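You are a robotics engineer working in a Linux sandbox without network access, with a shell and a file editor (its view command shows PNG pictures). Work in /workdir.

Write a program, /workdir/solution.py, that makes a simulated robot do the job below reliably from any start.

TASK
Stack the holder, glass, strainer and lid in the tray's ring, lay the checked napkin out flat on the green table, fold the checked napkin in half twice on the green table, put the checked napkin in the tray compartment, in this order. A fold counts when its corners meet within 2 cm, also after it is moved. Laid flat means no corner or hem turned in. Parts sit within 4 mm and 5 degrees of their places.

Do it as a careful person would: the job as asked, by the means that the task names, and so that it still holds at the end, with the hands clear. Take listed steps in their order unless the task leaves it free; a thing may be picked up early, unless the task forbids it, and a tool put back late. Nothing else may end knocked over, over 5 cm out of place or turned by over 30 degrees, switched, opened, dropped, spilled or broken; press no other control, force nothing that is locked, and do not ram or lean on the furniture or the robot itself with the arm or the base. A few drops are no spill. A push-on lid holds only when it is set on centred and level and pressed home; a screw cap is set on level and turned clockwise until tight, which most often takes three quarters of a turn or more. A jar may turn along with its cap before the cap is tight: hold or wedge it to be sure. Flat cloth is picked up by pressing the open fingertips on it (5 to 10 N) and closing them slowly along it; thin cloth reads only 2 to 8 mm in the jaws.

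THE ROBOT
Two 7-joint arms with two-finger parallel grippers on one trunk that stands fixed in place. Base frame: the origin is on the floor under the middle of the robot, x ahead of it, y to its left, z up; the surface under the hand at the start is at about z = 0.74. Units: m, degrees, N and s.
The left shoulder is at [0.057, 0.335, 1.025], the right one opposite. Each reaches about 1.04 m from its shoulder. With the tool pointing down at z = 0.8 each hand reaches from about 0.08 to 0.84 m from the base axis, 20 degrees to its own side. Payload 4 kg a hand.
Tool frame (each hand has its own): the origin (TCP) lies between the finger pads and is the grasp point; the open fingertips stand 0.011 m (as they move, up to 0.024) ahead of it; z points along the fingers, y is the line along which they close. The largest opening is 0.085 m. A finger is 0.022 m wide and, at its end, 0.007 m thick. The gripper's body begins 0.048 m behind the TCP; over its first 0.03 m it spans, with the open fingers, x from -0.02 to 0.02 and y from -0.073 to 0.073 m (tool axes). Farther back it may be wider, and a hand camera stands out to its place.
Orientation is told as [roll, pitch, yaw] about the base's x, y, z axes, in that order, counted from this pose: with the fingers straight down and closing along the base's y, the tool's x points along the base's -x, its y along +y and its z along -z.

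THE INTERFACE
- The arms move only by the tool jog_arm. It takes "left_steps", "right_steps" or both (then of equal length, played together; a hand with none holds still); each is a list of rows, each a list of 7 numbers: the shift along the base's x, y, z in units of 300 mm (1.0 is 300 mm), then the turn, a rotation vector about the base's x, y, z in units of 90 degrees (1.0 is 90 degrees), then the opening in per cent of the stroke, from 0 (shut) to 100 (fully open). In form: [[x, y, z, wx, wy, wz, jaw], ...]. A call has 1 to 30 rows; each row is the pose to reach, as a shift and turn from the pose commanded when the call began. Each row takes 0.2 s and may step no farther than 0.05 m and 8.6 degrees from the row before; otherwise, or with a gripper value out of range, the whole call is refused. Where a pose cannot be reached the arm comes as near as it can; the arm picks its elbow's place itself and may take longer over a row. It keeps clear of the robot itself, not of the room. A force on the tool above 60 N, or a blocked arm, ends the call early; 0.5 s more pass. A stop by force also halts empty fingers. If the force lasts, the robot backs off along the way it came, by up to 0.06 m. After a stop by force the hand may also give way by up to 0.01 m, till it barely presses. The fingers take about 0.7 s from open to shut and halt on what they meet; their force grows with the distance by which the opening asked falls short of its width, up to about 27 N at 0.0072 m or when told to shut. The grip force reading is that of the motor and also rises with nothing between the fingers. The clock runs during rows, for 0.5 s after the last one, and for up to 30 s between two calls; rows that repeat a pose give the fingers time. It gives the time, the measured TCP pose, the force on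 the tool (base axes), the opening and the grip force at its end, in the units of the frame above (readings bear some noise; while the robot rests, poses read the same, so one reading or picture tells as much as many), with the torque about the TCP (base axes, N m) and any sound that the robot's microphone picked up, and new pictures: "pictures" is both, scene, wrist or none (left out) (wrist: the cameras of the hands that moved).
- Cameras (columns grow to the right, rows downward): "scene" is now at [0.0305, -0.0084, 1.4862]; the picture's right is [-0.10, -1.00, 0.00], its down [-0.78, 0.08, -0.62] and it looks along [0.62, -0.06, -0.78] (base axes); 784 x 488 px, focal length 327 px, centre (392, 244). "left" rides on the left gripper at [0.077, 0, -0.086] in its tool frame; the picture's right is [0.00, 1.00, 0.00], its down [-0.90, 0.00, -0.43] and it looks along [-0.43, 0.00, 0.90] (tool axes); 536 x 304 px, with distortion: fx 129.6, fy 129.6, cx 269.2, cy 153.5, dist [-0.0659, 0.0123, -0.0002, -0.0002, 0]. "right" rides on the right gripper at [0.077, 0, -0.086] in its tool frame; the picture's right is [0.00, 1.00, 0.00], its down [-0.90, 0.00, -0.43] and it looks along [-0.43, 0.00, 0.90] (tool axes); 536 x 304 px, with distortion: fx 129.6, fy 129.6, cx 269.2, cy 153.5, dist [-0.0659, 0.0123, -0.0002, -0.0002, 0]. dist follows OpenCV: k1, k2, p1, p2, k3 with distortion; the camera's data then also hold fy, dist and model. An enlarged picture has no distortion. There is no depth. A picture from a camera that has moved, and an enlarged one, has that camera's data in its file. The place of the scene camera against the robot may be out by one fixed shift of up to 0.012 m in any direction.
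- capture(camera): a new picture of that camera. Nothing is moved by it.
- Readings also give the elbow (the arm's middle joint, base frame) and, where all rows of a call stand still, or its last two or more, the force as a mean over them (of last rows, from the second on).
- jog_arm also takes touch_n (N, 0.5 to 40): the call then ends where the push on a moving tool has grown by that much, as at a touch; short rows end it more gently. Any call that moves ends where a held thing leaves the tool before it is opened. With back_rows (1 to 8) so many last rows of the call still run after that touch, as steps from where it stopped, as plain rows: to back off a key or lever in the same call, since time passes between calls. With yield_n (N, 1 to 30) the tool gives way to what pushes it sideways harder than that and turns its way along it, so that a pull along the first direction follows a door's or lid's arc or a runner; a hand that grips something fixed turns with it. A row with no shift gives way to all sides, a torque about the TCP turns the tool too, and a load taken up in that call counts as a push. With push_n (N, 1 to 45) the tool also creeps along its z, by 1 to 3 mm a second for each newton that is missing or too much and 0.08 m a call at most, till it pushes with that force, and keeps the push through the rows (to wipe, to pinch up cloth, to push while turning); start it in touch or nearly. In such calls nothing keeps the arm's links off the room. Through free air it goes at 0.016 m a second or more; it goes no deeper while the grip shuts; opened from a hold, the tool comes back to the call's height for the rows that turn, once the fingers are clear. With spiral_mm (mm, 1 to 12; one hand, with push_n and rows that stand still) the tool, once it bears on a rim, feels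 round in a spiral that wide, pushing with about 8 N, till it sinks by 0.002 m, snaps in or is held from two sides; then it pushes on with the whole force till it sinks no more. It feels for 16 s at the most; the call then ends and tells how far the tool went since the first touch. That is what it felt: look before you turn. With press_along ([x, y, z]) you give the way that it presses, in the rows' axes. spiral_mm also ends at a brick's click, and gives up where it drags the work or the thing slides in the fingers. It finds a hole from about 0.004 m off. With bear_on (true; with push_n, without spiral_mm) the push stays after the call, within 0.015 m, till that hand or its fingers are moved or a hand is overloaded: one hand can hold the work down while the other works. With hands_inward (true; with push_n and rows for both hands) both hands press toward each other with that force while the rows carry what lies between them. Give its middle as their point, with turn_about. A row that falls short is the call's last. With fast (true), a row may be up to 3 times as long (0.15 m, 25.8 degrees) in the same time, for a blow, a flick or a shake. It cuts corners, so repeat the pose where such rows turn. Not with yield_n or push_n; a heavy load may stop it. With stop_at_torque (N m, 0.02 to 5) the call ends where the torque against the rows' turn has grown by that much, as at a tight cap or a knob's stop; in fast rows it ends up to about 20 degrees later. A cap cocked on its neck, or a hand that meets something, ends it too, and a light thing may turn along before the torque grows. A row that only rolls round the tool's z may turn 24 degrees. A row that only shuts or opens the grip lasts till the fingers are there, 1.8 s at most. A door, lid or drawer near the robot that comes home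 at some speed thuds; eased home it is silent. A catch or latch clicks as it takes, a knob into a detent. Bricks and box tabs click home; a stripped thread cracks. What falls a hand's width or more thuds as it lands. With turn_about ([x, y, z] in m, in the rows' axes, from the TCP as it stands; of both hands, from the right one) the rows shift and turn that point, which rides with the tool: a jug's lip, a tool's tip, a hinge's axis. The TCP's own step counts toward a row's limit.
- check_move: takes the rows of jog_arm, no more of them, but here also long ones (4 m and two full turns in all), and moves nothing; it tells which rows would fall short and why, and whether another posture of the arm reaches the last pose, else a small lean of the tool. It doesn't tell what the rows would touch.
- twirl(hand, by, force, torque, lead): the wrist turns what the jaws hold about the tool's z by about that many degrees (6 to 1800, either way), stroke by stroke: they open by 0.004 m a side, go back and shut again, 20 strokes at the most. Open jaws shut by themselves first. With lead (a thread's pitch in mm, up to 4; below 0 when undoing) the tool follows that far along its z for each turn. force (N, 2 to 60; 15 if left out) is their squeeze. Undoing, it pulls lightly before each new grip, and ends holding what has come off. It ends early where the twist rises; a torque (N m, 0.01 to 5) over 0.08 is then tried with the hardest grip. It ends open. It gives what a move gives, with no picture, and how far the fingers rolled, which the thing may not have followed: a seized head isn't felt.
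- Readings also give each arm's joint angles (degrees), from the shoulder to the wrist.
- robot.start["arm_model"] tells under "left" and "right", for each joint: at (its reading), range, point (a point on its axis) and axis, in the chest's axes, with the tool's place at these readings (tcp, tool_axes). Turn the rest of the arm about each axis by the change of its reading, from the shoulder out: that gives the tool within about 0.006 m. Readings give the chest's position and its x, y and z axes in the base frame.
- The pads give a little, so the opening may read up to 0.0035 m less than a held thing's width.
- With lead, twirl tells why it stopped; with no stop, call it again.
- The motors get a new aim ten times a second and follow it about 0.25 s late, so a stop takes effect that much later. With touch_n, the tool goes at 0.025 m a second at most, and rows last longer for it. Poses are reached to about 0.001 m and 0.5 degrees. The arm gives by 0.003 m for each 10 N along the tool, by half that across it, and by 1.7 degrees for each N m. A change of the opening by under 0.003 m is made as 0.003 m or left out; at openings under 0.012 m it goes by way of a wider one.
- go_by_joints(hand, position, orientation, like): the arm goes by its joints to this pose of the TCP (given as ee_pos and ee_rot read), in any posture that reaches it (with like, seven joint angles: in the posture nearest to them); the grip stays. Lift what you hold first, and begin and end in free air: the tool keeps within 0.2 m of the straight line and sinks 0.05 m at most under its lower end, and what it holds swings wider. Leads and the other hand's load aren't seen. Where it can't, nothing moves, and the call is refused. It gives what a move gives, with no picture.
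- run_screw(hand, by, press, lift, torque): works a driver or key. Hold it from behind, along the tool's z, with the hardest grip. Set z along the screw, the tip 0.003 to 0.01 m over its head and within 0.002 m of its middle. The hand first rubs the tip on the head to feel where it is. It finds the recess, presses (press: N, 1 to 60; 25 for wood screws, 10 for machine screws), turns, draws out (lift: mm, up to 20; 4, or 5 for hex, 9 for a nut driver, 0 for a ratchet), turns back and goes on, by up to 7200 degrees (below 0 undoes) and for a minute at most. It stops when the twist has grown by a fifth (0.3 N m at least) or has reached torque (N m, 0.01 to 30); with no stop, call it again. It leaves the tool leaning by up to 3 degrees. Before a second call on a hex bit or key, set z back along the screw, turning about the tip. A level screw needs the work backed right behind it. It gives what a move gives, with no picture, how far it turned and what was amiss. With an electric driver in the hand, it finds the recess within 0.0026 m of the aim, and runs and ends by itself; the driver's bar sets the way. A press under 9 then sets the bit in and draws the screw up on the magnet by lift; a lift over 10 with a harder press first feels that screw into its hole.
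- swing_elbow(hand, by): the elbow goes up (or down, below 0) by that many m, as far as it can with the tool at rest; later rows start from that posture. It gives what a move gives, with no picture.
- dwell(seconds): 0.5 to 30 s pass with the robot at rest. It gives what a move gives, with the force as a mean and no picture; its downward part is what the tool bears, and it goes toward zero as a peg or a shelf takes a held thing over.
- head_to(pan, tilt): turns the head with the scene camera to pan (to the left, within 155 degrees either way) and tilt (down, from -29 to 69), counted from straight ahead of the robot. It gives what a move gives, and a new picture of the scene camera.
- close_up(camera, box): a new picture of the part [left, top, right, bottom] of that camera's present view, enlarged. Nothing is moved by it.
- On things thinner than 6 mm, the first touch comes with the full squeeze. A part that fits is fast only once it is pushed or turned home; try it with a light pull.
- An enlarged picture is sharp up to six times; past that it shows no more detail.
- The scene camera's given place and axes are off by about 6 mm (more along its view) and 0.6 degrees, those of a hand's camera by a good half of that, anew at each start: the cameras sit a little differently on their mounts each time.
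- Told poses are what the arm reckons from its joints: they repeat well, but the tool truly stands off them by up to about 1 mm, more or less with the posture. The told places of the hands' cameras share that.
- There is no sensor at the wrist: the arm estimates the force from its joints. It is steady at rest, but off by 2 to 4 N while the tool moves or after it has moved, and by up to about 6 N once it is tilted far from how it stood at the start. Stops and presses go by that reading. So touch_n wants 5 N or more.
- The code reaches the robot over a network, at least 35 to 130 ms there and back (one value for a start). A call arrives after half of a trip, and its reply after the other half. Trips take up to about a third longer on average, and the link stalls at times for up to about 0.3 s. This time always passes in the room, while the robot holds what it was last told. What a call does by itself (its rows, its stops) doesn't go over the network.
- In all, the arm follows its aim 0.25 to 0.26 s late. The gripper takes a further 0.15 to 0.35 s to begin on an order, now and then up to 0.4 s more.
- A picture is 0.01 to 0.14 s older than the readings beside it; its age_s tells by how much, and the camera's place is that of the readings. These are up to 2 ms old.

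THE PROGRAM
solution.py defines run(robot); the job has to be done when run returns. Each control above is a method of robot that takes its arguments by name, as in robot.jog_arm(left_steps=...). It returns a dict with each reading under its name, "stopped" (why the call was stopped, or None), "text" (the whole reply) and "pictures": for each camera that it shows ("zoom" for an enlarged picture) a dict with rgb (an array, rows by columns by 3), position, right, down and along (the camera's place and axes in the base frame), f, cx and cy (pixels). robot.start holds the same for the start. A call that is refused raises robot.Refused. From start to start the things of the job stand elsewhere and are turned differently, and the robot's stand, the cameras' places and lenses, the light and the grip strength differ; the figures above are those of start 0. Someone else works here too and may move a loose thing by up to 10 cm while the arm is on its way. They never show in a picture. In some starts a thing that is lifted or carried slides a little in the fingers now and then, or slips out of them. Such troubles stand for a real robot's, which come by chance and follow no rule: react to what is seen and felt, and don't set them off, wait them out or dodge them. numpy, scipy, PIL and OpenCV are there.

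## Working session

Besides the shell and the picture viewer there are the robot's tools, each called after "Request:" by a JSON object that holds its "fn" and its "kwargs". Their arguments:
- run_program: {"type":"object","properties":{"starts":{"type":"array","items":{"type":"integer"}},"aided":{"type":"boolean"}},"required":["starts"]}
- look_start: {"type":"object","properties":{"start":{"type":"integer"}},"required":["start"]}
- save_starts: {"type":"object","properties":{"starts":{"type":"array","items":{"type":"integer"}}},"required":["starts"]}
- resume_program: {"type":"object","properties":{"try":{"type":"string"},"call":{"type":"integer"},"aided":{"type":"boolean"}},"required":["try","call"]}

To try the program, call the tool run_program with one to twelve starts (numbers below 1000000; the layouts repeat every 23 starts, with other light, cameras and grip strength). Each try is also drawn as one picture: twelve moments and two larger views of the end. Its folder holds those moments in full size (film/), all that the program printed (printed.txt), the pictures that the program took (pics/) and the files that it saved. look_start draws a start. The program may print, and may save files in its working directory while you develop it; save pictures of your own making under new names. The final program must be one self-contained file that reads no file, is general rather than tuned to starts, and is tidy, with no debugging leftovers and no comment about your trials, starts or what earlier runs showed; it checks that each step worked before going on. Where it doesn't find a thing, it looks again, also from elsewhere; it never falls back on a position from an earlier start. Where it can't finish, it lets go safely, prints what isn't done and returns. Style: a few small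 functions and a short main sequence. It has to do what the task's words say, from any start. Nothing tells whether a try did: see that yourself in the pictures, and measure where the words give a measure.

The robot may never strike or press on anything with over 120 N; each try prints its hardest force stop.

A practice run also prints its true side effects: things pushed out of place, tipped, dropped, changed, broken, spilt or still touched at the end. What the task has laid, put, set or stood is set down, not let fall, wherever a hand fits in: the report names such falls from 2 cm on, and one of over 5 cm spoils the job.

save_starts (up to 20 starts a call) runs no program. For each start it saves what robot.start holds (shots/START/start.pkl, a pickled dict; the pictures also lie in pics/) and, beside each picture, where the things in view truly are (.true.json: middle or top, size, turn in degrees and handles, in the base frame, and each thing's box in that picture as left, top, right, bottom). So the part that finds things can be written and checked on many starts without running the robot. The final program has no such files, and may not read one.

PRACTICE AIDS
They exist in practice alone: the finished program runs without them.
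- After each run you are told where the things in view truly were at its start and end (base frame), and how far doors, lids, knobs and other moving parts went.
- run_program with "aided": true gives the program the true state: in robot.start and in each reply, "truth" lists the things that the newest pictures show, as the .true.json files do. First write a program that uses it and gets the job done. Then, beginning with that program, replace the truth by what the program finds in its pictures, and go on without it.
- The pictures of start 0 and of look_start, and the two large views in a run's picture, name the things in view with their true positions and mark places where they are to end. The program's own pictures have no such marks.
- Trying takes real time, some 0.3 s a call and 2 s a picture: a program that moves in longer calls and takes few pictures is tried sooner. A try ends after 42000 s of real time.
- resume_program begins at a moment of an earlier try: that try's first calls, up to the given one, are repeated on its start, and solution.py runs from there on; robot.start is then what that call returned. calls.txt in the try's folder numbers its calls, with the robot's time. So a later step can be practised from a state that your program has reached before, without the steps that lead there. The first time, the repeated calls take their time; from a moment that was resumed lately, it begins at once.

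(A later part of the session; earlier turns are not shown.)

```bash
cd /workdir/src; cat stack.py
```

```text
# ---------------------------------------------------------------- stacking

CRUISE = 0.90
RING_PLACE = np.array([0.11, 0, 0.006])
LIKELY, SURE = 0.2, 0.26


def hand_points(position, axes, width):
    """Points on the outside of the gripper and its camera."""
    tip, half = fingertips(width), width / 2
    slices = [(0.011, half + 0.007, tip), (0.011, half + 0.012, tip - 0.018), (0.012, half + 0.024, tip - 0.036),
              (0.02, half + 0.031, -0.048), (0.02, 0.073, -0.078), (0.04, 0.06, -0.11), (0.045, 0.045, -0.16)]
    points = [(i * x, j * y, z) for x, y, z in slices for i in (-1, 0, 1) for j in (-1, 1)]
    points += [(i * 0.011, j * half, tip) for i in (-1, 1) for j in (-1, 1)]
    points += [(i * 0.02, j, -0.048) for i in (-1, 0, 1) for j in (-0.02, 0, 0.02)]
    points += [(i * x, j, z) for i in (-1, 1) for x, z in ((0.06, -0.07), (0.095, -0.085)) for j in (-0.022, 0.022)]
    return position + np.array(points) @ axes.T


def clearance(position, axes, width, things):
    points = hand_points(position, axes, width)
    return min([thing.gap(points) for thing in things] + [points[:, 2].min() - TABLE + 0.005])


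def opening(shape):
    return min(STROKE, shape.width + 0.024)


def grip_at(part, axes):
    """Where the TCP has to be to hold the part."""
    return part.foot + part.axis * part.shape.grip - axes[:, 2] * (fingertips(part.shape.width) - part.shape.depth)


def carried(part, foot, spin):
    """The turn that stands the part upright and then spins it, and the part standing on foot after that."""
    rotation = turn(UP, spin) @ align(part.axis, UP)
    return rotation, Sighting(part.shape, foot, UP, handle=None if part.handle is None else rotation @ part.handle)


def plan_placing(part, axes, seat, things, tray):
    """The least awkward spin with which the hand can stand the part on seat, and its cost."""
    best = np.inf, None
    for spin in np.arange(0, 360, 10) + bearing("left", seat) - 180 - yaw_of(align(part.axis, UP) @ axes):
        rotation, placed = carried(part, seat, spin)
        position, there = grip_at(placed, rotation @ axes), rotation @ axes
        cost = 0.3 * abs(twist("left", position, there))
        if placed.handle is not None:
            outward = placed.handle @ towards(tray[2])
            cost += 200 * max(0, outward - 0.8, -0.4 - outward)
        if cost < best[0] and reachable("left", position + 0.06 * UP, there):
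            cost += 6000 * max(0, 0.008 - clearance(position, there, part.shape.width + 0.012, things))
            best = min(best, (cost, spin), key=lambda option: option[0])
    return best


def plan_grip(part, seat, others, stack, tray, now):
    """Tool axes with which the part can be both taken and placed."""
    options = []
    for pitch in (15, 20, 25, 30, 40, 50, 55, -15, -30, -45, -55):
        for yaw in np.arange(0, 360, 10) + yaw_of(align(part.axis, UP) @ now):
            axes = align(UP, part.axis) @ tool(yaw, pitch)
            position, lean = grip_at(part, axes), angle(axes[:, 2], -UP)
            if lean < 50 and reachable("left", position, axes) and reachable("left", above(position, axes), axes):
                change = np.degrees(Rotation.from_matrix(axes @ now.T).magnitude())
                cost = abs(pitch) + 0.5 * max(0, lean - 20) + 0.05 * abs(twist("left", position, axes)) + 0.15 * change
                options.append((cost, position, axes))
    best = np.inf, None
    for cost, position, axes in sorted(options, key=lambda option: option[0]):
        if cost > best[0]:
            break
        path = [position - back * axes[:, 2] for back in (0, 0.025, 0.05)]
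        room = min(clearance(p, axes, opening(part.shape), others) for p in path)
        room = min([room] + [part.handle_gap(hand_points(p, axes, part.shape.width)) + 0.004 for p in path])
        cost += 6000 * max(0, 0.014 - room) + (np.inf if room < 0.002 else 0)
        if cost < best[0]:
            best = min(best, (cost + plan_placing(part, axes, seat, stack, tray)[0], axes), key=lambda option: option[0])
    if best[1] is None:
        raise Trouble(f"there is no way to take hold of the {part.shape.name}")
    return best[1]


def above(position, axes):
    """The point at cruising height from which the fingers come in along their own line."""
    return position - axes[:, 2] * max(0.05, (CRUISE - position[2]) / -axes[2, 2])


def near_line(point, a, b, distance=0.11):
    point, a, b = level(point), level(a), level(b)
    t = np.clip((point - a) @ (b - a) / ((b - a) @ (b - a) + 1e-9), 0, 1)
    return norm(a + t * (b - a) - point) < distance


class Stacker:
    """Builds the stack with the left hand."""

    def __init__(self, arms, eyes, tray):
        self.arms, self.eyes, self.tray = arms, eyes, tray
        self.stack, self.loose = [], {}

    def seat(self, shape):
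        return level(self.stack[0].foot + self.stack[-1].foot) / 2 + UP * (FLOOR + shape.seat)

    def rise(self):
        position, axes = self.arms.pose("left")
        height = max([CRUISE] + [part.top[2] + 0.05 for part in self.stack])
        if position[2] < height - 0.003:
            back = position - 0.03 * axes[:, 2]
            self.arms.go({"left": [(back,), (level(back) + UP * max(height, back[2]),)]})

    def find_ring(self):
        """Looks closely at either end of the tray for the ring, which is the bottom of the stack."""
        for end in (0, 180, 0, 180):
            tray = self.tray + [0, 0, end]
            place = on_tray(tray, RING_PLACE)
            axes = tool(bearing("left", place) - 180, 15)
            self.rise()
            self.arms.travel({"left": (place - 0.09 * axes[:, 2], axes)})
            views = [self.eyes.look("left", place, 0.075)]
            ring = measure(Sighting(RING, place, UP), views, np.diag([0.003, 0.003, 0.0001]), 0.002 * np.eye(3)[:2])
            if ring.score > 0.45:
                self.eyes.shift_scene(level(ring.foot - place))
                self.tray, self.stack = tray + level(ring.foot - place), [ring]
                return
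            if end:
                self.rise()
                self.tray = survey(self.arms, self.eyes)
        raise Trouble("the tray's ring is not to be seen")

    def follow_tray(self):
        """Looks whether the tray has been moved, and if so reckons with the stack in its new place."""
        seen = fit_tray(self.eyes.look("scene", on_tray(self.tray, np.zeros(3)), 0.28))
        if seen:
            tray = np.append(seen[0][:2], self.tray[2] + wrap(2 * (seen[0][2] - self.tray[2])) / 2)
            shift = on_tray(tray, RING_PLACE) - on_tray(self.tray, RING_PLACE)
            if norm(shift) > 0.01:
                self.tray = tray
                self.stack = [Sighting(part.shape, part.foot + shift, UP, part.score, part.handle) for part in self.stack]

    def others(self, shape):
        return [part for other, part in self.loose.items() if other is not shape] + self.stack

    def look_around(self, around, half):
        """Notes the loose parts that show near this point and are not known yet."""
        views = self.eyes.both(around, half)
        for shape in PARTS[len(self.stack) - 1:][::-1]:
            if shape not in self.loose:
                part = spot(shape, views, around, 1.7 * half, None, self.others(shape))
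                if part.score > (LIKELY if shape is GLASS else SURE):
                    self.loose[shape] = part

    def find(self, shape):
        """Looks beside the tray, then farther round and over it, until the part is seen."""
        for offset in [(0.02, 0.23), (0, 0.4), (0.18, 0.23), (-0.12, 0.23), (0.02, 0), (0, -0.23)]:
            if shape in self.loose:
                break
            around = np.array([self.tray[0] + offset[0], self.tray[1] + offset[1], TABLE + 0.04])
            self.rise()
            self.arms.travel({"left": aloft("left", around + 0.03 * towards(-270), tool(-270), 0.96)})
            self.look_around(around, 0.17)
        if shape not in self.loose:
            raise Trouble(f"the {shape.name} is not to be seen")
        return self.loose[shape]

    def approach(self, shape):
        """Brings the open fingers right over the part, looking until it is where it was thought to be."""
        checked = False
        for _ in range(12):
            part = self.find(shape)
            here, now = self.arms.pose("left")
            axes = plan_grip(part, self.seat(shape), self.others(shape), self.stack, self.tray, now)
            position = grip_at(part, axes)
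            ready = position - axes[:, 2] * (shape.height - shape.grip + shape.depth + 0.022)
            change = np.degrees(Rotation.from_matrix(axes @ now.T).magnitude())
            if checked and norm(here - ready) < 0.008 and change < 6:
                return part, ready, position, axes
            if norm(np.cross(here - ready, axes[:, 2])) > 0.03 or change > 25:
                self.rise()
                ready = above(position, axes)
            self.arms.travel({"left": (ready, axes)}, jaw=100 * opening(shape) / STROKE)
            self.loose[shape] = spot(shape, self.eyes.both(part.middle), part.middle, 0.06, part, self.stack)
            checked = self.loose[shape].score > SURE
            if not checked:
                self.loose.clear()
        raise Trouble(f"the {shape.name} does not stay where it is seen")

    def holds(self, shape):
        return abs(self.arms.width("left") - shape.width + 0.0007) < 0.003

    def pick(self, shape):
        """Takes the part; gives it as it was seen, or None after a miss."""
        part, ready, position, axes = self.approach(shape)
        self.arms.move("left", ready, axes)
        if not self.arms.move("left", position, axes, touch_n=8):
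            self.arms.move("left", jaw=0)
            if self.holds(shape):
                return part
        self.release(shape)
        return None

    def place(self, part):
        """Carries the held part to the stack and stands it on its seat; if that fails, back to where it was."""
        arms, shape, seat = self.arms, part.shape, self.seat(part.shape)
        position, axes = arms.pose("left")
        over = level(seat) + UP * (self.stack[-1].top[2] + 0.018)
        tops = [other.top[2] + 0.02 for other in self.others(shape) if near_line(other.middle, part.foot, over)]
        height = max([over[2], part.foot[2] + 0.035, *tops])
        spin = plan_placing(part, axes, seat, self.stack, self.tray)[1]
        if spin is None:
            return
        rotation, placed = carried(part, over, spin)
        lifted = position + UP * (height - part.foot[2] - shape.lowest(part.axis))
        goal = over + rotation @ (position - part.foot)
        arms.move("left", lifted)
        arms.travel({"left": (goal + UP * (height - over[2]), rotation @ axes)})
        if height > over[2] + 0.004:
            arms.move("left", goal, rotation @ axes)
        if not any(self.line_up(placed) and self.lower(placed) for _ in range(3)):
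            arms.move("left", goal + UP * (height - over[2]))
            arms.travel({"left": (lifted, axes)})
            arms.move("left", position - 0.01 * UP, step=0.004, touch_n=6)

    def line_up(self, placed):
        """Looks how the part sits in the fingers and brings it upright to where it should be; tells if that worked."""
        shape, over = placed.shape, placed.foot
        for doubt in (1, 1, 2, 1):
            if self.arms.width("left") < shape.width - 0.012:
                raise Slipped(f"the {shape.name} has slipped out")
            position, axes = self.arms.pose("left")
            shift = doubt * np.array([0.006 * axes[:, 0], 0.0015 * axes[:, 1], 0.006 * axes[:, 2]])
            swivel = doubt * np.array([0.03 * axes[:, 0], 0.17 * axes[:, 1]])
            part = measure(placed, self.eyes.both(placed.middle), shift, swivel)
            if part.score > 0.23:
                rotation = align(part.axis, UP) if angle(part.axis, UP) > 2 else np.eye(3)
                pivot = part.foot + part.axis * shape.height * 0.75
                self.arms.move("left", over + UP * shape.height * 0.75 + rotation @ (position - pivot), rotation @ axes)
                if norm(level(part.foot - over)) < 0.003 and angle(part.axis, UP) < 3:
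                    return True
        return False

    def lower(self, part):
        """Lowers the part until it touches, feeling for the ring if need be; tells whether it got home."""
        position = self.arms.pose("left")[0]
        home = position + UP * (FLOOR + part.shape.seat - part.foot[2])
        self.arms.move("left", position - 0.008 * UP)
        self.arms.move("left", home - 0.008 * UP, step=0.003, touch_n=6)
        if part.shape is HOLDER and 0.004 < self.arms.pose("left")[0][2] - home[2] < 0.012:
            self.arms.go({"left": [()] * 3}, push_n=8, press_along=[0, 0, -1], spiral_mm=3)
        if self.arms.pose("left")[0][2] - home[2] < 0.0045:
            return True
        self.arms.move("left", position)
        return False

    def release(self, shape):
        self.arms.move("left", jaw=100 * min(STROKE, shape.width + 0.018) / STROKE)
        position, axes = self.arms.pose("left")
        self.arms.move("left", position - axes[:, 2] * (shape.height - shape.grip + shape.depth + 0.045))

    def seated(self, shape):
        """Looks for the part that was let go, and counts it to the stack if it sits right."""
        meant = Sighting(shape, self.seat(shape), UP)
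        self.loose.pop(shape, None)
        below = level(self.arms.pose("left")[0]) + UP * (TABLE + 0.04)
        if norm(level(below - meant.foot)) < 0.1:
            part = measure(meant, self.eyes.both(meant.middle), 0.003 * np.eye(3), 0.04 * np.eye(3)[:2])
            aside, high = norm(level(part.middle - meant.middle)), abs(part.middle[2] - meant.middle[2])
            if part.score > 0.33 and aside < 0.003 and high < 0.003 and angle(part.axis, UP) < 6.5:
                self.stack.append(Sighting(shape, part.middle - UP * shape.height / 2, UP, part.score, part.handle))
                return True
            if part.score > 0.33:
                self.loose[shape] = part
                return False
        self.rise()
        self.look_around(below, 0.14)
        return False

    def add(self, shape):
        for _ in range(6):
            try:
                part = self.pick(shape)
                if part is None:
                    continue
                self.follow_tray()
                self.place(part)
            except Slipped:
                pass
            self.release(shape)
            self.follow_tray()
            if self.seated(shape):
                return
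        raise Trouble(f"the {shape.name} is not on the stack")

    def build(self):
        self.find_ring()
        for shape in PARTS:
            self.add(shape)
        self.rise()

    def check(self):
        """Looks once more whether the lid is on top of the stack."""
        lid = self.stack[-1]
        seen = measure(lid, [self.eyes.look("scene", lid.middle, 0.1)], np.diag([0.003, 0.003, 0.001]), 0.05 * np.eye(3)[:2])
        if seen.score < SURE or norm(seen.top - lid.top) > 0.006:
            raise Trouble("the stack does not stand as it was built")
```

```bash
cd /workdir/src; cat napkin.py main.py
```

```text
# ---------------------------------------------------------------- seeing the napkin

SIDE = 0.314
CHECK = 0.0291
CLOTH = TABLE + 0.001


class Napkin:
    """The napkin's outline, with its corners in the order near left, near right, far right, far left.

    Places on the cloth are counted in checks, with whole numbers on the red stripes.
    """

    def __init__(self, view, outline):
        self.view, self.outline = view, outline
        self.share = cv2.contourArea(np.float32(outline[:, :2])) / SIDE ** 2
        hull = outline[cv2.convexHull(np.float32(outline[:, :2]), returnPoints=False)[:, 0]]
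        quads = [widest_quad(hull, start) for start in range(0, 90, 15)]
        corners = max(quads, key=lambda quad: cv2.contourArea(np.float32(quad[:, :2])))
        self.centre = corners.mean(0)
        diagonals = np.array([towards(135 + 90 * k) for k in range(4)])
        self.corners = max((np.roll(corners, k, 0) for k in range(4)),
                           key=lambda c: (unit(c - self.centre) * diagonals).sum() - 8 * max(0, 0.24 - norm(c[1] - c[2])))

    def span(self, point, way):
        """Where the line through point along way enters and leaves the cloth."""
        near = self.outline[np.abs((self.outline - point) @ leftward(way)) < 0.012]
        along = (near - point) @ way
        middle = (along.min() + along.max()) / 2
        return point + way * np.median(along[along < middle]), point + way * np.median(along[along >= middle])

    def ruler(self, k):
        """Points along the side from corner k, and the count of checks at each."""
        a, b = self.corners[k], self.corners[(k + 1) % 4]
        way, t = unit(b - a), np.arange(0, norm(b - a), 0.001)
        points = a + t[:, None] * way
        red = stripes(self.view, points, leftward(way))
        wave = (red - red.mean()) * np.exp(-2j * np.pi * t / CHECK) * np.clip(np.minimum(t, t[-1] - t) / 0.008, 0, 1)
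        return points, t / CHECK + np.unwrap(np.angle(gaussian_filter1d(wave, 20, mode="constant"))) / (2 * np.pi)

    def middle_mark(self, k):
        """Where between two stripes the middle of this side and of the opposite one falls."""
        marks = [sign * self.ruler(side)[1][[0, -1]].mean() for sign, side in ((1, k), (-1, (k + 2) % 4))]
        return np.angle(np.exp(2j * np.pi * np.array(marks)).sum()) / (2 * np.pi)

    def halfway(self, k, mark):
        """The point near the middle of the side from corner k where the checks show this mark."""
        points, checks = self.ruler(k)
        return points[np.abs(checks - mark - np.round(checks[[0, -1]].mean() - mark)).argmin()]

    def sharpness(self, k):
        """How far corner k stands out from the hems beside it; a corner that is turned in is blunt."""
        near = self.outline[np.abs(norm(self.outline - self.corners[k]) - 0.014) < 0.002] - self.corners[k]
        inward = unit(inset(self.corners, k, 1) - self.corners[k])
        sides = [near[near @ leftward(inward) * sign > 0] @ inward for sign in (1, -1)]
        return np.mean([side.mean() if len(side) else 0 for side in sides])

    def flat(self):
        """Whether the whole area, all the checks along each hem and four sharp corners show."""
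        return self.share > 0.955 and all(np.ptp(self.ruler(k)[1]) > 10.4 and self.sharpness(k) > 0.0072 for k in range(4))

    def still_in(self, view):
        """Whether a newer view shows no table where the cloth was."""
        inside = self.outline + 0.007 * unit(self.centre - self.outline)
        return np.mean(redness(view.sample(view.project(inside))) < 0.1) < 0.07


def inset(corners, k, depth):
    return corners[k] + depth * (unit(corners[(k + 1) % 4] - corners[k]) + unit(corners[k - 1] - corners[k]))


def widest_quad(hull, start):
    """Four points of the hull, anticlockwise, that enclose as much as any near them."""
    quad = np.array([hull[(hull @ towards(start + 90 * k)).argmax()] for k in range(4)])
    for k in list(range(4)) * 3:
        quad[k] = hull[(hull @ leftward(quad[k - 1] - quad[(k + 1) % 4])).argmax()]
    return quad


def spot_napkin(view, z=CLOTH):
    """The patch of red checks, if all of it is in view."""
    red = redness(view.image)
    cloth = cv2.morphologyEx(np.uint8((red > 0.17) & (blueness(view.image) > -0.14)), cv2.MORPH_OPEN, np.ones((5, 5)))
    checks = np.uint8((red > 0.75) & (cloth > 0))
    count, labels = cv2.connectedComponents(cloth)
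    votes = np.bincount(labels[checks > 0], minlength=count)
    if votes.max() < 150:
        return None
    patch = np.uint8(labels == votes.argmax())
    pixels = max(cv2.findContours(patch, cv2.RETR_EXTERNAL, cv2.CHAIN_APPROX_NONE)[0], key=len)[:, 0]
    outline = view.onto(pixels, z)
    unchecked = cv2.distanceTransform(1 - checks, cv2.DIST_L2, 3)[patch > 0].max() / view.scale(outline[0])
    if pixels.min() < 2 or (pixels.max(0) > np.array(patch.shape[::-1]) - 3).any() or unchecked > 0.05:
        return None
    return Napkin(view, outline)


def stripes(view, points, aside):
    """How red the cloth is beside each point, over the width of one check."""
    band = points[:, None] + np.arange(0.01, 0.01 + CHECK, 0.002)[:, None] * aside
    return np.nan_to_num(redness(view.sample(view.project(band)))).mean(1)


def way_to_mark(view, point, way, aside, mark):
    """How far it is along way from point to the nearest place where the checks show this mark."""
    t = np.arange(-1, 1, 0.02)
    wave = stripes(view, point + CHECK * t[:, None] * way, aside) * (1 + np.cos(np.pi * t))
    return CHECK * np.angle((wave * np.exp(2j * np.pi * (t + mark))).sum()) / (2 * np.pi)


def cloth_edge(view, point, inward):
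    """Where the cloth begins on the line through point; None if that is not near."""
    t = np.arange(-0.016, 0.0161, 0.0005)
    band = point + t[:, None, None] * inward + np.linspace(-0.018, 0.018, 13)[:, None] * leftward(inward)
    red = redness(view.sample(view.project(band)))
    table = np.median(red[:4])
    covered = (red > table + 0.13).mean(1)
    if not abs(table) < 0.12 or covered[:4].mean() > 0.2 or covered[-4:].mean() < 0.8:
        return None
    return point + inward * (t[-1] - 0.0005 * covered.sum())


def table_front(view, tray):
    """The x of the table's near edge to the right of the tray."""
    grid = plan_grid(0.002, TABLE, (0.15, tray[1] - 0.5), (tray[0], tray[1] - 0.15))
    green = np.abs(redness(view.sample(view.project(grid)))) < 0.12
    solid = cv2.erode(np.uint8(green), np.ones((9, 1)), anchor=(0, 0)).mean(1) > 0.3
    return grid[solid.argmax(), 0, 0]


# ---------------------------------------------------------------- the job

def let_go_safely(arms):
    """Sets down whatever the hands hold and lifts them clear."""
    holding = [h for h in HANDS if arms.jaw[h] < 1 and arms.width(h) > 0.0008]
    with suppress(Slipped):
        arms.go({h: [(level(arms.pose(h)[0]) + UP * (TABLE + 0.03),)] for h in holding}, step=0.005, touch_n=6)
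    arms.go({h: [(None, None, min(100, 100 * (arms.width(h) + 0.02) / STROKE))] for h in holding})
    arms.go({h: [(arms.pose(h)[0] + UP * max(0, 0.96 - arms.pose(h)[0][2]),)] for h in HANDS})


def steps(arms, eyes):
    """Does the job, pausing after each of its steps."""
    stacker = Stacker(arms, eyes, survey(arms, eyes))
    yield stacker.build()
    folder = Folder(arms, eyes, stacker.tray)
    yield folder.lay_flat()
    yield folder.fold_once()
    yield folder.fold_again()
    yield folder.put_away()
    yield stacker.check()


def run(robot):
    arms = Arms(robot)
    left_to_do = ["the stack", "laying the napkin flat", "the first fold", "the second fold", "putting the napkin away",
                  "the last check of the stack"]
    try:
        for _ in steps(arms, Eyes(robot, arms)):
            left_to_do.pop(0)
        print("The job is done.")
    except (Trouble, robot.Refused) as trouble:
        print(f"Stopped: {trouble}. Not done: {', '.join(left_to_do)}.")
        let_go_safely(arms)
```

```bash
cd /workdir/src; cat fold.py
```

```text
# ---------------------------------------------------------------- handling the napkin

HOVER = 0.92
NEAR, FAR = (0, 1), (3, 2)
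COMPARTMENT, COMPARTMENT_SIZE = np.array([-0.052, 0, 0]), np.array([0.22, 0.216, 1])
SPLAY = (14, -12)
TRAIL = 0.12


def parked(tray):
    """Where the hands wait, out of the scene camera's way to the right of the tray."""
    return {"left": (np.array([tray[0] - 0.1, max(0.1, tray[1]), 0.96]), tool(-255)),
            "right": (np.array([tray[0] - 0.085, min(-0.45, tray[1] - 0.54), 0.96]), tool(-255))}


def touching(point, axes, jaw, height):
    """The pose that has the fingertips' lowest edge at this height over point."""
    edge = fingertips(jaw / 100 * STROKE) * axes[:, 2] - 0.011 * np.clip(axes[2, 0] / 0.04, -1, 1) * axes[:, 0]
    edge -= 0.007 * np.clip(axes[2, 1] / 0.1, -1, 1) * axes[:, 1]
    return level(point) + UP * height - edge, axes, jaw


def abreast(points):
    """Holds (point, axes) for two hands that stand side by side and close across the line between them."""
    way = points[1] - points[0]
    return {h: (p, within_reach(h, p + 0.045 * UP, tool(heading(way) - 180, pitch), -leftward(way)))
            for h, p, pitch in zip(HANDS, points, SPLAY)}


def towing(start, ahead, end):
    """Points on a smooth way from start to end, each with the heading of a napkin that trails behind it."""
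    t = np.linspace(0, 1, 200)[:, None]
    lead = min(0.1, (end[1] - start[1]) / 3)
    out, bend = start + lead * ahead, np.array([end[0] - lead / 5, start[1] + lead, 0])
    points = level((1 - t) ** 3 * start + 3 * t * (1 - t) ** 2 * out + 3 * t ** 2 * (1 - t) * bend + t ** 3 * end)
    way = [(points[0], heading(ahead))]
    for before, point in zip(points, points[1:]):
        ahead = unit(point - before + TRAIL * ahead)
        if norm(point - way[-1][0]) > 0.016:
            way.append((point, heading(ahead)))
    return way + [(points[-1], heading(ahead))]


class Folder:
    """Spreads, folds and puts away the napkin with both hands."""

    def __init__(self, arms, eyes, tray):
        self.arms, self.eyes, self.tray = arms, eyes, tray
        self.park = parked(tray)
        self.stand_back()
        self.front = table_front(eyes.look("scene"), tray)
        self.left = min(on_tray(tray, TRAY_SIZE * [i, j, 0] / 2)[1] for i in (-1, 1) for j in (-1, 1))
        self.middle = np.array([self.front + 0.21, self.left - 0.21, CLOTH])
        self.napkin = self.marks = None

    def tips(self, hand):
        position, axes = self.arms.pose(hand)
        return position + TIP * axes[:, 2]

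    def stand_back(self):
        """Takes both hands up and out of the scene camera's way."""
        arms = self.arms
        arms.go({h: [aloft(h, self.tips(h), arms.pose(h)[1], HOVER)] for h in HANDS if self.tips(h)[2] < HOVER - 0.01})
        if not all(arms.arrived(h, *self.park[h]) for h in HANDS):
            arms.travel(self.park)

    def look(self):
        """Finds the napkin; if need be in a wider view, and with the hands farther aside."""
        for aside in (0, 0.14):
            self.park = {h: (p + [0, side * aside, 0], axes) for side, (h, (p, axes)) in zip((1, -1), self.park.items())}
            self.stand_back()
            for half in (0.22, 0.34, 0.5):
                self.napkin = spot_napkin(self.eyes.look("scene", self.middle, half), self.middle[2])
                if self.napkin:
                    return self.napkin
        raise Trouble("the napkin is not to be seen")

    def hover(self, holds, jaw, height):
        """Brings the fingertips to this height over the holds."""
        if max(norm(level(self.tips(h) - point)) for h, (point, _) in holds.items()) > 0.08:
            self.arms.travel({h: aloft(h, *hold, HOVER) for h, hold in holds.items()}, jaw=jaw)
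        self.arms.go({h: [touching(*hold, jaw, height)] for h, hold in holds.items()})

    def press_on(self, holds, jaw, force):
        """Sets the fingertips on the cloth; gives the options that keep them pressed there, or None if it was moved."""
        self.hover(holds, jaw, 0.785)
        if not self.napkin.still_in(self.eyes.look("scene", self.napkin.centre, 0.22)):
            return None
        offset = max(0.0, *(self.arms.state[h + "_force"][2] for h in holds))
        self.arms.go({h: [touching(*hold, jaw, TABLE + 0.004)] for h, hold in holds.items()}, step=0.021)
        return dict(push_n=force + offset, press_along=[0, 0, -1])

    def drag(self, pair, depth, goal):
        """Presses shut fingertips on the cloth this deep inside two corners and slides them to goal(corners, k)."""
        for _ in range(3):
            corners = self.look().corners
            starts, ends = [inset(corners, k, depth) for k in pair], [goal(corners, k) for k in pair]
            yaw = np.clip(heading(starts[1] - starts[0]), -115, -65) - 180
            close = min(norm(starts[1] - starts[0]), norm(ends[1] - ends[0])) < 0.22
            holds = {}
            for h, a, b, pitch in zip(HANDS, starts, ends, (18, -12) if close else (6, -6)):
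                farthest = max(a, b, key=lambda p: norm(p - SHOULDER[h]))
                holds[h] = a, within_reach(h, farthest + 0.04 * UP, tool(yaw, pitch))
            pressing = self.press_on(holds, 0, 6)
            if pressing:
                self.arms.go({h: [()] * 3 for h in HANDS}, **pressing)
                self.arms.go({h: [(self.arms.pose(h)[0] + level(b - a),)] for h, a, b in zip(HANDS, starts, ends)},
                             step=0.015, **pressing)
                return

    def lay_flat(self):
        """Pulls the corners out into a square beside the tray. A push inward first rolls out what is tucked under."""
        deep, wide = SIDE + 0.015, SIDE + 0.004
        square = np.array([[0, 0, 0], [0, -wide, 0], [deep, -wide, 0], [deep, 0, 0]]) + [self.front + 0.025, self.left - 0.038, CLOTH]
        self.drag(NEAR, 0.02, lambda corners, k: inset(square, k, 0.02))
        for pair in (FAR, NEAR, FAR, NEAR, FAR):
            self.drag(pair, 0.045, lambda corners, k: inset(corners, k, 0.07))
            self.drag(pair, 0.02, lambda corners, k: inset(square, k, 0.02))
            if self.look().flat():
                self.marks = self.napkin.middle_mark(1), self.napkin.middle_mark(0)
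                return
        raise Trouble("the napkin does not lie flat")

    def pinch(self, holds, jaw, toward=np.zeros(3)):
        """Gathers a ridge of cloth in each hand; tells whether all hold some. The hands can follow one finger."""
        arms = self.arms
        pressing = self.press_on(holds, jaw, 8)
        if not pressing:
            return False
        for stage in ((jaw, *range(jaw, 25, -8), 26), (18, 18)):
            paths = {h: [] for h in holds}
            for h, (_, axes) in holds.items():
                tip = arms.pose(h)[0] + axes[:, 2] * fingertips(arms.jaw[h] / 100 * STROKE)
                for k, narrower in enumerate(stage):
                    # A row without a shift would wait for the fingers.
                    nudge = 0.001 * level(axes[:, 0]) * (k % 2 == 0)
                    follow = toward * (arms.jaw[h] - narrower) / 200 * STROKE
                    paths[h].append((tip + nudge + follow - axes[:, 2] * fingertips(narrower / 100 * STROKE), axes, narrower))
            with suppress(Slipped):
                arms.go(paths, **pressing)
        with suppress(Slipped):
            arms.go({h: [(arms.pose(h)[0] + 0.003 * UP,), (None, None, 0)] for h in holds})
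        if min(arms.width(h) for h in holds) > 0.0008:
            return True
        self.let_go(np.zeros(3), holds)
        return False

    def swing(self, stations, pull=0.0):
        """Carries the held edge through stations of (middle, height, heading, left roll, right roll)."""
        half = (norm(level(self.tips("right") - self.tips("left"))) + pull) / 2
        while stations:
            paths = {h: [] for h in HANDS}
            for middle, height, way, *rolls in stations:
                for h, side, pitch, roll in zip(HANDS, (-1, 1), SPLAY, rolls):
                    axes = turn(towards(way), roll) @ tool(way - 180, pitch)
                    paths[h].append(aloft(h, middle + side * half * towards(way), axes, TABLE + height))
            if not self.arms.go(paths, step=0.035):
                return
            here = self.held_edge()[0]
            stations = stations[np.argmin([norm(level(middle) + UP * (TABLE + height) - here) for middle, height, *_ in stations]) + 1:]
        raise Trouble("the hands cannot carry the napkin all the way")

    def held_edge(self):
        left, right = self.tips("left"), self.tips("right")
        return (left + right) / 2, heading(right - left)

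    def let_go(self, ahead, hands=HANDS):
        """Opens the fingers, keeping the one over the cloth where it is, and draws them off."""
        steps = [(ahead * jaw / 200 * STROKE + 0.001 * k * UP, jaw) for k, jaw in enumerate((15, 30, 30, 30), 1)]
        steps.append((0.02 * ahead + 0.045 * UP, 30))
        self.arms.go({h: [(self.arms.pose(h)[0] + shift, None, jaw) for shift, jaw in steps] for h in hands})

    def sight(self, ends, mark, jaw):
        """Measures both ends of a fold line with the hands' cameras; None if the cloth does not end there."""
        way = unit(ends[1] - ends[0])
        self.hover(abreast([end - 0.035 * way for end in ends]), jaw, 0.81)
        found = []
        for hand, end, inward in zip(HANDS, ends, (way, -way)):
            view = self.eyes.look(hand, end + 0.015 * inward, 0.05)
            found.append(cloth_edge(view, end + leftward(way) * way_to_mark(view, end, leftward(way), inward, mark), inward))
        return None if any(end is None for end in found) else found

    def take_across(self, ends, mark, insets, jaw):
        """Pinches both ends of a fold line and lifts them until the two halves hang; tells whether that worked."""
        ends = self.sight(ends, mark, jaw)
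        if ends is None:
            return False
        way = unit(ends[1] - ends[0])
        if not self.pinch(abreast((ends[0] + insets[0] * way, ends[1] - insets[1] * way)), jaw):
            return False
        middle, way = self.held_edge()
        self.swing([(middle, height, way, 0, 0) for height in (0.03, 0.175)], pull=0.003)
        return True

    def check_size(self, share, what):
        if abs(self.look().share / share - 1) > 0.12:
            raise Trouble(f"{what} has not come out even")

    def fold_once(self):
        """Lifts the middle line and lays the hanging halves down with the crease towards the tray.

        The half that comes to lie below is left a little longer, so that the next pinch takes both layers.
        """
        for _ in range(3):
            mark = self.marks[0] - 0.0025 / CHECK
            left, right = self.napkin.halfway(3, -mark), self.napkin.halfway(1, mark)
            if self.take_across(self.napkin.span(left, unit(right - left)), mark, (0.006, 0.006), 42):
                break
            self.lay_flat()
        else:
            raise Trouble("the fingers do not get hold of the napkin")
        middle, way = self.held_edge()
        end, ahead = np.array([self.front + 0.03 + SIDE / 2, min(self.left - 0.09, -0.13), TABLE]), towards(90)
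        self.swing([((middle + end - 0.19 * ahead) / 2, 0.175, way / 2, -20, -5),
                    (end - 0.19 * ahead, 0.175, 0, -35, -10), (end - 0.155 * ahead, 0.14, 0, -35, -12),
                    (end - 0.08 * ahead, 0.08, 0, -30, -20), (end, 0.012, 0, -25, -25)])
        self.let_go(ahead)
        self.check_size(1 / 2, "the first fold")

    def fold_again(self):
        """Lifts the middle of the folded strip and lays its halves down with the crease towards the robot."""
        for _ in range(3):
            napkin, mark = self.napkin, self.marks[1] - 0.001 / CHECK
            ends = napkin.span(napkin.halfway(1, mark), -leftward(unit(napkin.corners[3] - napkin.corners[0])))
            if self.take_across(ends, mark, (0.002, 0.0035), 50):
                break
            self.look()
        else:
            raise Trouble("the fingers do not get hold of the napkin")
        end, ahead = np.array([on_tray(self.tray, COMPARTMENT)[0] - 0.015, self.held_edge()[0][1], TABLE]), towards(180)
        self.swing([(end - back * ahead, height, -90, roll, roll) for back, height, roll in
                    ((0.215, 0.175, 0), (0.18, 0.14, 5), (0.105, 0.08, 15), (0.025, 0.016, 25), (0, 0.014, 25))])
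        self.let_go(ahead)
        self.check_size(1 / 4, "the second fold")

    def scoop(self, ahead):
        """Takes the middle of the crease that faces about this way with the left hand; gives the way it truly faces."""
        for _ in range(3):
            corners = self.napkin.corners
            ahead = max(-leftward(unit(np.roll(corners, -1, 0) - corners)), key=lambda outward: outward @ ahead)
            edge, axes = self.napkin.span(self.napkin.centre, ahead)[1], tool(heading(ahead) + 90)
            axes = within_reach("left", edge + 0.04 * UP, axes, ahead)
            self.hover({"left": (edge, axes)}, 50, 0.81)
            edge = cloth_edge(self.eyes.look("left", edge, 0.05), edge, -ahead)
            if edge is not None and self.pinch({"left": (edge + 0.003 * ahead, axes)}, 50, -ahead):
                return ahead
            self.look()
        raise Trouble("the fingers do not get hold of the folded napkin")

    def tow(self, ahead):
        """Draws the napkin over the table and the tray's rim. It stays low, as its halves would shift if it hung."""
        end = on_tray(self.tray, COMPARTMENT + [-0.011, 0.068, 0])
        places = [self.left - 0.12, self.left - 0.07, self.left - 0.03, self.left + 0.05, end[1] - 0.04, end[1]]
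        path = []
        for k, (point, way) in enumerate(towing(self.tips("left"), ahead, end)):
            axes = turn(towards(way + 90), np.interp(k, [0, 2, 9], [0, 10, 20])) @ tool(way + 90)
            path.append(aloft("left", point, axes, TABLE + np.interp(point[1], places, [0.012, 0.04, 0.06, 0.06, 0.035, 0.018])))
        if self.arms.go({"left": path}, step=0.03):
            raise Trouble("the hand cannot draw the napkin all the way")
        self.let_go(towards(90), ["left"])

    def put_away(self):
        ahead = towards(180)
        for _ in range(3):
            try:
                self.tow(self.scoop(ahead))
                break
            except Slipped:
                ahead = towards(yaw_of(self.arms.pose("left")[1]) - 90)
                self.let_go(ahead, ["left"])
                self.look()
        self.middle = on_tray(self.tray, COMPARTMENT + 0.012 * UP)
        self.park["left"] = self.middle + [-0.05, 0.3, 0.22], tool(-255)
        corners = (self.look().corners - self.middle) @ turn(UP, self.tray[2])
        if (np.abs(corners) > COMPARTMENT_SIZE / 2).any() or abs(4 * self.napkin.share - 1) > 0.2:
            raise Trouble("the napkin does not lie folded in the compartment")
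```

```bash
cd /workdir/src; cat dbg.py xc.py x9.py sheet.py lg.py; ls /workdir/runs | tail -12; df -h /workdir | tail -1
```

```text
import pickle, time, traceback
def truth(r): return {t['name']:t for t in r.get('truth',[])}
def show(a,h,tag=''):
    l=a.state; print(f"{l['time_s']} {tag} {h} p={l[h+'_ee_pos']} r={l[h+'_ee_rot']} F={l[h+'_force']} w={l[h+'_gripper_width']} g={l[h+'_gripper_force']}")
def pack(pic):
    d={k:v for k,v in pic.items() if k!='rgb'}; d['png']=cv2.imencode('.png',pic['rgb'])[1]; return d
np.set_printoptions(precision=4,suppress=True,linewidth=170)
NAMES={'holder':'glass holder','glass':'tea glass','strainer':'tea strainer','lid':'strainer lid','ring':'tea tray'}
LOG={'pics':[],'notes':[]}; TRUTH={}; G={}
def now(): return G['arms'].state['time_s']
def spy(robot):
    orig=robot.close_up
    class R:
        def __getattr__(s,k): return getattr(robot,k)
        def close_up(s,**kw):
            r=orig(**kw); d=pack(r['pictures']['zoom']); d.update(cam=kw['camera'],box=kw['box'],truth=truth(r),t=now()); LOG['pics'].append(d); TRUTH.update(truth(r)); return r
        def jog_arm(s,**kw):
            r=robot.jog_arm(**kw)
            if r['stopped'] and 'touch_n' not in kw: print(r['time_s'],'  STOP',r['stopped'][:160])
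            for x in r['text'].split('\n'):
                if 'reach' in x or 'sound' in x.lower() or 'left the' in x: print(r['time_s'],'  !',x[:160])
            return r
        def go_by_joints(s,**kw): print(now(),'  BY JOINTS',kw['hand']); return robot.go_by_joints(**kw)
    TRUTH.update(truth(robot.start)); LOG['truth0']=dict(TRUTH); LOG['start']={k:pack(v) for k,v in robot.start['pictures'].items()}
    return R()
def hook(owner,name,after=None,before=None):
    get,put=(owner.__getitem__,owner.__setitem__) if isinstance(owner,dict) else (lambda k:getattr(owner,k),lambda k,v:setattr(owner,k,v))
    f=get(name)
    def g(*a,**k):
        if before: before(*a,**k)
        r=f(*a,**k)
        if after:
            try: after(r,*a,**k)
            except Exception: traceback.print_exc()
        return r
    put(name,g)
def note(tag,part,ref=None):
    t=TRUTH.get(NAMES[part.shape.name])
    LOG['notes'].append(dict(tag=tag,name=part.shape.name,n=len(LOG['pics']),foot=part.foot,axis=part.axis,truth=t,pose=G['arms'].pose('left'),ref=ref))
    print(f"{now()} {tag} {part.shape.name} mid {part.middle} tilt {angle(part.axis,UP):.1f} sc {part.score:.2f}",'' if part.handle is None else 'h %.0f'%heading(part.handle),'' if ref is None else f'off {np.round((part.foot-ref)*1000,1)}','| true',t and (t.get('centre'),t.get('tilt'),t.get('yaw')))
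def dump():
    LOG.update(fix=G['eyes'].fix,green=G['eyes'].green)
    if 'f' in G: LOG.update(tray=G['f'].tray,marks=G['f'].marks)
    pickle.dump(LOG,open('log.pkl','wb'))
def corners():
    t=TRUTH.get('checked napkin')
    if not t: return None,''
    c=np.array(t['own_corners']); return c,f"true {c.tolist()} sides {np.round(norm(c-np.roll(c,-1,0))*1000)} diag {np.round(norm(c[:2]-c[2:])*1000)} top {t['top_z']} open {t['lies_open']}"
def seen(n,f):
    c,txt=corners(); LOG['notes'].append(dict(tag='look',name='napkin',n=len(LOG['pics']),corners=n.corners,truth=TRUTH.get('checked napkin')))
    e='' if c is None or n.share<0.53 else np.round([(q-c[norm(c-q).argmin()])[:2]*1000 for q in n.corners]).astype(int).tolist()
    print(f"{now()} look {txt}\n      seen {np.round(n.corners[:,:2],3).tolist() if c is None or n.share<0.53 else ''} share {n.share:.3f} err {e} checks {[round(float(np.ptp(n.ruler(k)[1])),2) for k in range(4)]} sharp {[round(float(n.sharpness(k))*1000,1) for k in range(4)]}")
def peek(f,tag):
    f.eyes.look('scene',f.middle+[0,0.05,0.04],0.25); c,txt=corners()
    LOG['notes'].append(dict(tag=tag,name='napkin',n=len(LOG['pics']),corners=None,truth=TRUTH.get('checked napkin'))); print(now(),tag,txt); return c
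def pinched(r,f,holds,*a,**k):
    A=f.arms; hs=list(holds); way=unit(holds['right'][0]-holds['left'][0]) if len(hs)==2 else towards(-90)
    print(now(),'pinch',r,[(A.width(h),A.state[h+'_gripper_force'],A.state[h+'_force'][2]) for h in hs],'drift',[round(float((f.tips(h)-holds[h][0])@leftward(way))*1000,1) for h in hs])
    c=peek(f,'pinched')
    if c is not None: print('      along',np.round((c-f.tips('left'))@leftward(way)*1000).tolist())
    if len(hs)==1: rel('scooped')
def rel(tag):
    c,_=corners()
    if c is None: return
    d=lambda a,b:np.round((c[a]-c[b])*1000).astype(int).tolist()
    print(f'>> {tag}: c3-c0 {d(3,0)} c2-c1 {d(2,1)} c1-c0 {d(1,0)} c2-c0 {d(2,0)} max {round(max(norm(a-b) for a in c for b in c)*1000)}')
def sighted(r,f,ends,mark,*a):
    print(now(),'sight',mark,'shift',None if r is None else [np.round((a-b)[:2]*1000,1).tolist() for a,b in zip(r,ends)],'ends',None if r is None else np.round(r,4)[:,:2].tolist())
    if r is not None and norm(r[0]-r[1])<0.2:
        v=G['view']; w=unit(r[0]-r[1]); hem=f.marks[0]-5.34
        s=[way_to_mark(v,r[1]+0.045*w,w,sg*leftward(w),hem+0.045/CHECK) for sg in (1,-1)]; print('      stagger',np.round(np.array(s)*1000,1))
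def swung(r,f,stations,**k):
    if k.get('pull'): peek(f,'hang'); rel('hang'); print('      grips',[(f.arms.width(h),f.arms.state[h+'_gripper_force']) for h in HANDS])
def watch(arms,tray):
    st=Sighting(Shape('s',[(34,0),(34,132)],[(1,1)],(1,1),[(0,1)]*3),on_tray(tray,RING_PLACE),UP); rows=arms.rows
    def spied(paths,step,swing):
        r=rows(paths,step,swing)
        for h in r:
            g=min(st.gap(hand_points(p,a,j/100*STROKE)) for p,a,j in r[h])
            if g<0.028: print(f'{now()}   NEAR stack {h} {g:.3f}')
        return r
    arms.rows=spied
def hooks():
    g=globals()
    hook(Arms,'__init__',lambda r,a,*_:G.update(arms=a)); hook(Eyes,'__init__',lambda r,e,*_:G.update(eyes=e))
    hook(Eyes,'look',lambda r,*a:G.update(view=r))
    hook(g,'survey',lambda r,a,e:print(now(),'tray',r,{k:np.round(v*1000,1).tolist() for k,v in e.fix.items()},(TRUTH.get('tea tray') or {}).get('centre')))
    hook(g,'fit_tray',lambda r,v,k=None:G.setdefault('trays',[]).append(r and np.round(r[0]*[1000,1000,1],1).tolist()))
    hook(Stacker,'build',lambda r,s:print('trays',G['trays']))
    hook(g,'measure',lambda r,p,*a:note('measure',r,p.foot)); hook(g,'spot',lambda r,*a:note('spot',r))
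    hook(Stacker,'pick',lambda r,s,sh:show(s.arms,'left','picked' if r else 'MISSED'))
    hook(Stacker,'lower',lambda r,s,p:show(s.arms,'left','lowered' if r else 'NOT HOME'))
    hook(Stacker,'seated',lambda r,s,sh:print(now(),'seated',sh.name,r,'real',round(time.time()-G['t0'])))
    hook(Folder,'__init__',lambda r,f,a,e,t:(G.update(f=f),watch(a,t),print('front',f.front,'left',f.left)))
    hook(Folder,'look',seen); hook(Folder,'pinch',pinched); hook(Folder,'sight',sighted); hook(Folder,'swing',swung)
    hook(Folder,'press_on',lambda r,*a:r or print(now(),'MOVED'))
    for k in ('lay_flat','fold_once','fold_again','put_away'): hook(Folder,k,lambda r,f,k=k:(print(now(),'==',k,'done; real',round(time.time()-G['t0'])),k=='lay_flat' or rel(k)))
def resume(robot,run):
    import glob
    o=pickle.load(open(glob.glob(f'/workdir/runs/{run}*/log.pkl')[0],'rb'))
    st=dict(robot.dwell(seconds=0.5)); st['pictures']={c:robot.capture(camera=c)['pictures'][c] for c in CAMERAS}
    robot.start=st; arms=Arms(robot); eyes=Eyes(robot,arms); eyes.fix=o['fix']; eyes.green=o['green']
    return arms,eyes,o
job=run
def run(robot):
    G['t0']=time.time(); robot=spy(robot); hooks()
    try: dev(robot)
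    except Trouble as e: print('TROUBLE',e)
    finally: dump(); print('real',time.time()-G['t0'])
def dev(robot): job(robot)
def folder(robot,run,look=True):
    arms,eyes,o=resume(robot,run); sb=Folder.stand_back; Folder.stand_back=lambda s:None
    tf=table_front; globals()['table_front']=lambda v,t:round((t[0]-0.205)/0.025)*0.025-0.002
    f=Folder(arms,eyes,o['tray']); Folder.stand_back=sb; f.marks=o['marks']
    if look: f.look()
    return f

import builtins
def print(*a,**k):
    t=' '.join(map(str,a)); open('full.txt','a').write(t+'\n')
    if G.get('quiet',True) and (' true [' in t or '| true' in t or t.startswith(('front','      along'))) and not t.startswith('>>'): return
    builtins.print(t)
def variant():
    import glob
    done=''.join(open(p).read() for p in glob.glob('/workdir/runs/0[3-9]*/printed.txt')+glob.glob('/workdir/runs/[1-9]*/printed.txt'))
    for k,v in V.items():
        if f'VARIANT {k} ' not in done: print('VARIANT',k,v); return v
    raise Trouble('no variant left')
def dev(robot):
    arms=Arms(robot); eyes=Eyes(robot,arms); st=Stacker(arms,eyes,survey(arms,eyes)); st.find_ring(); st.rise()
    f=Folder(arms,eyes,st.tray); f.lay_flat(); f.fold_once(); f.fold_again(); f.put_away()
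def dev(robot):
    f=folder(robot,'035'); f.fold_again(); f.put_away()
exec(open('lg.py').read())
def sheet(runs,t0=0,t1=1e9,cols=3,size=(520,325),crop=0.12,cams=CAMERAS):
    ims=[]
    for r in runs:
        P=loadlog(r)['pics']; last=None
        for p in P:
            if t0<p['t']<t1 and p['cam'] in cams and (p['cam'],p['t'])!=last:
                im=unpack(p)['rgb']; h,w=im.shape[:2]; last=p['cam'],p['t']
                if p['cam']=='scene': im=im[int(h*crop):int(h*(1-crop)),int(w*crop):int(w*(1-crop))]
                im=cv2.resize(im,size,interpolation=cv2.INTER_AREA); cv2.putText(im,f"{r} {p['t']}",(5,18),0,0.6,(255,255,255),2); ims.append(im)
    mont(ims,cols,'/tmp/a.png',size); print(len(ims))
exec(''.join(open(f).read() for f in open('ALL').read().split()))
import sys,time,glob; from dd import *
np.set_printoptions(precision=4,suppress=True,linewidth=150)
def loadlog(f):
    if not f.endswith('.pkl'): f=glob.glob(f'/workdir/runs/{f}*/log.pkl')[0]
    o=pickle.load(open(f,'rb')); g=lambda c:o['green']['left'] if o['green'].get(c) is None else o['green'][c]
    o['views']=[View(unpack(p),g(p['cam']),o['fix'].get(p['cam'],np.zeros(6))) for p in o['pics']]; return o
SH={s.name:s for s in PARTS}
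def rgb(v): return (v.image*[100,120,100]).clip(0,255).astype(np.uint8).copy()
def draw(v,sh,foot,ax,n=400,half=0.06):
    c=foot+ax*sh.height/2; u=v.project(c); s=half*v.f/norm(c-v.position); k=n/(2*s)
    M=np.array([[k,0,n/2-k*u[0]],[0,k,n/2-k*u[1]]]); im=(cv2.warpAffine(v.image,M,(n,n),flags=cv2.INTER_CUBIC)*[100,120,100]).clip(0,255).astype(np.uint8).copy()
    d=v.position-foot; e=unit(d-(d@ax)*ax); P=sh.marks@np.array([e,np.cross(ax,e),ax,foot])
    for u,kd in zip(v.project(P)*k+M[:,2],sh.kind): cv2.circle(im,tuple(map(int,u.round())),1,[(255,0,255),(0,255,255),(255,255,0),(0,0,255)][int(kd)],-1)
    return im
054_start70
055_start70
056_start70
057_start70
058_start70
059_start70
060_start92
060_start94
061_start92
061_start94
062_start108
062_start48
/dev/vda        252G  2.5G   79G   4% /
```

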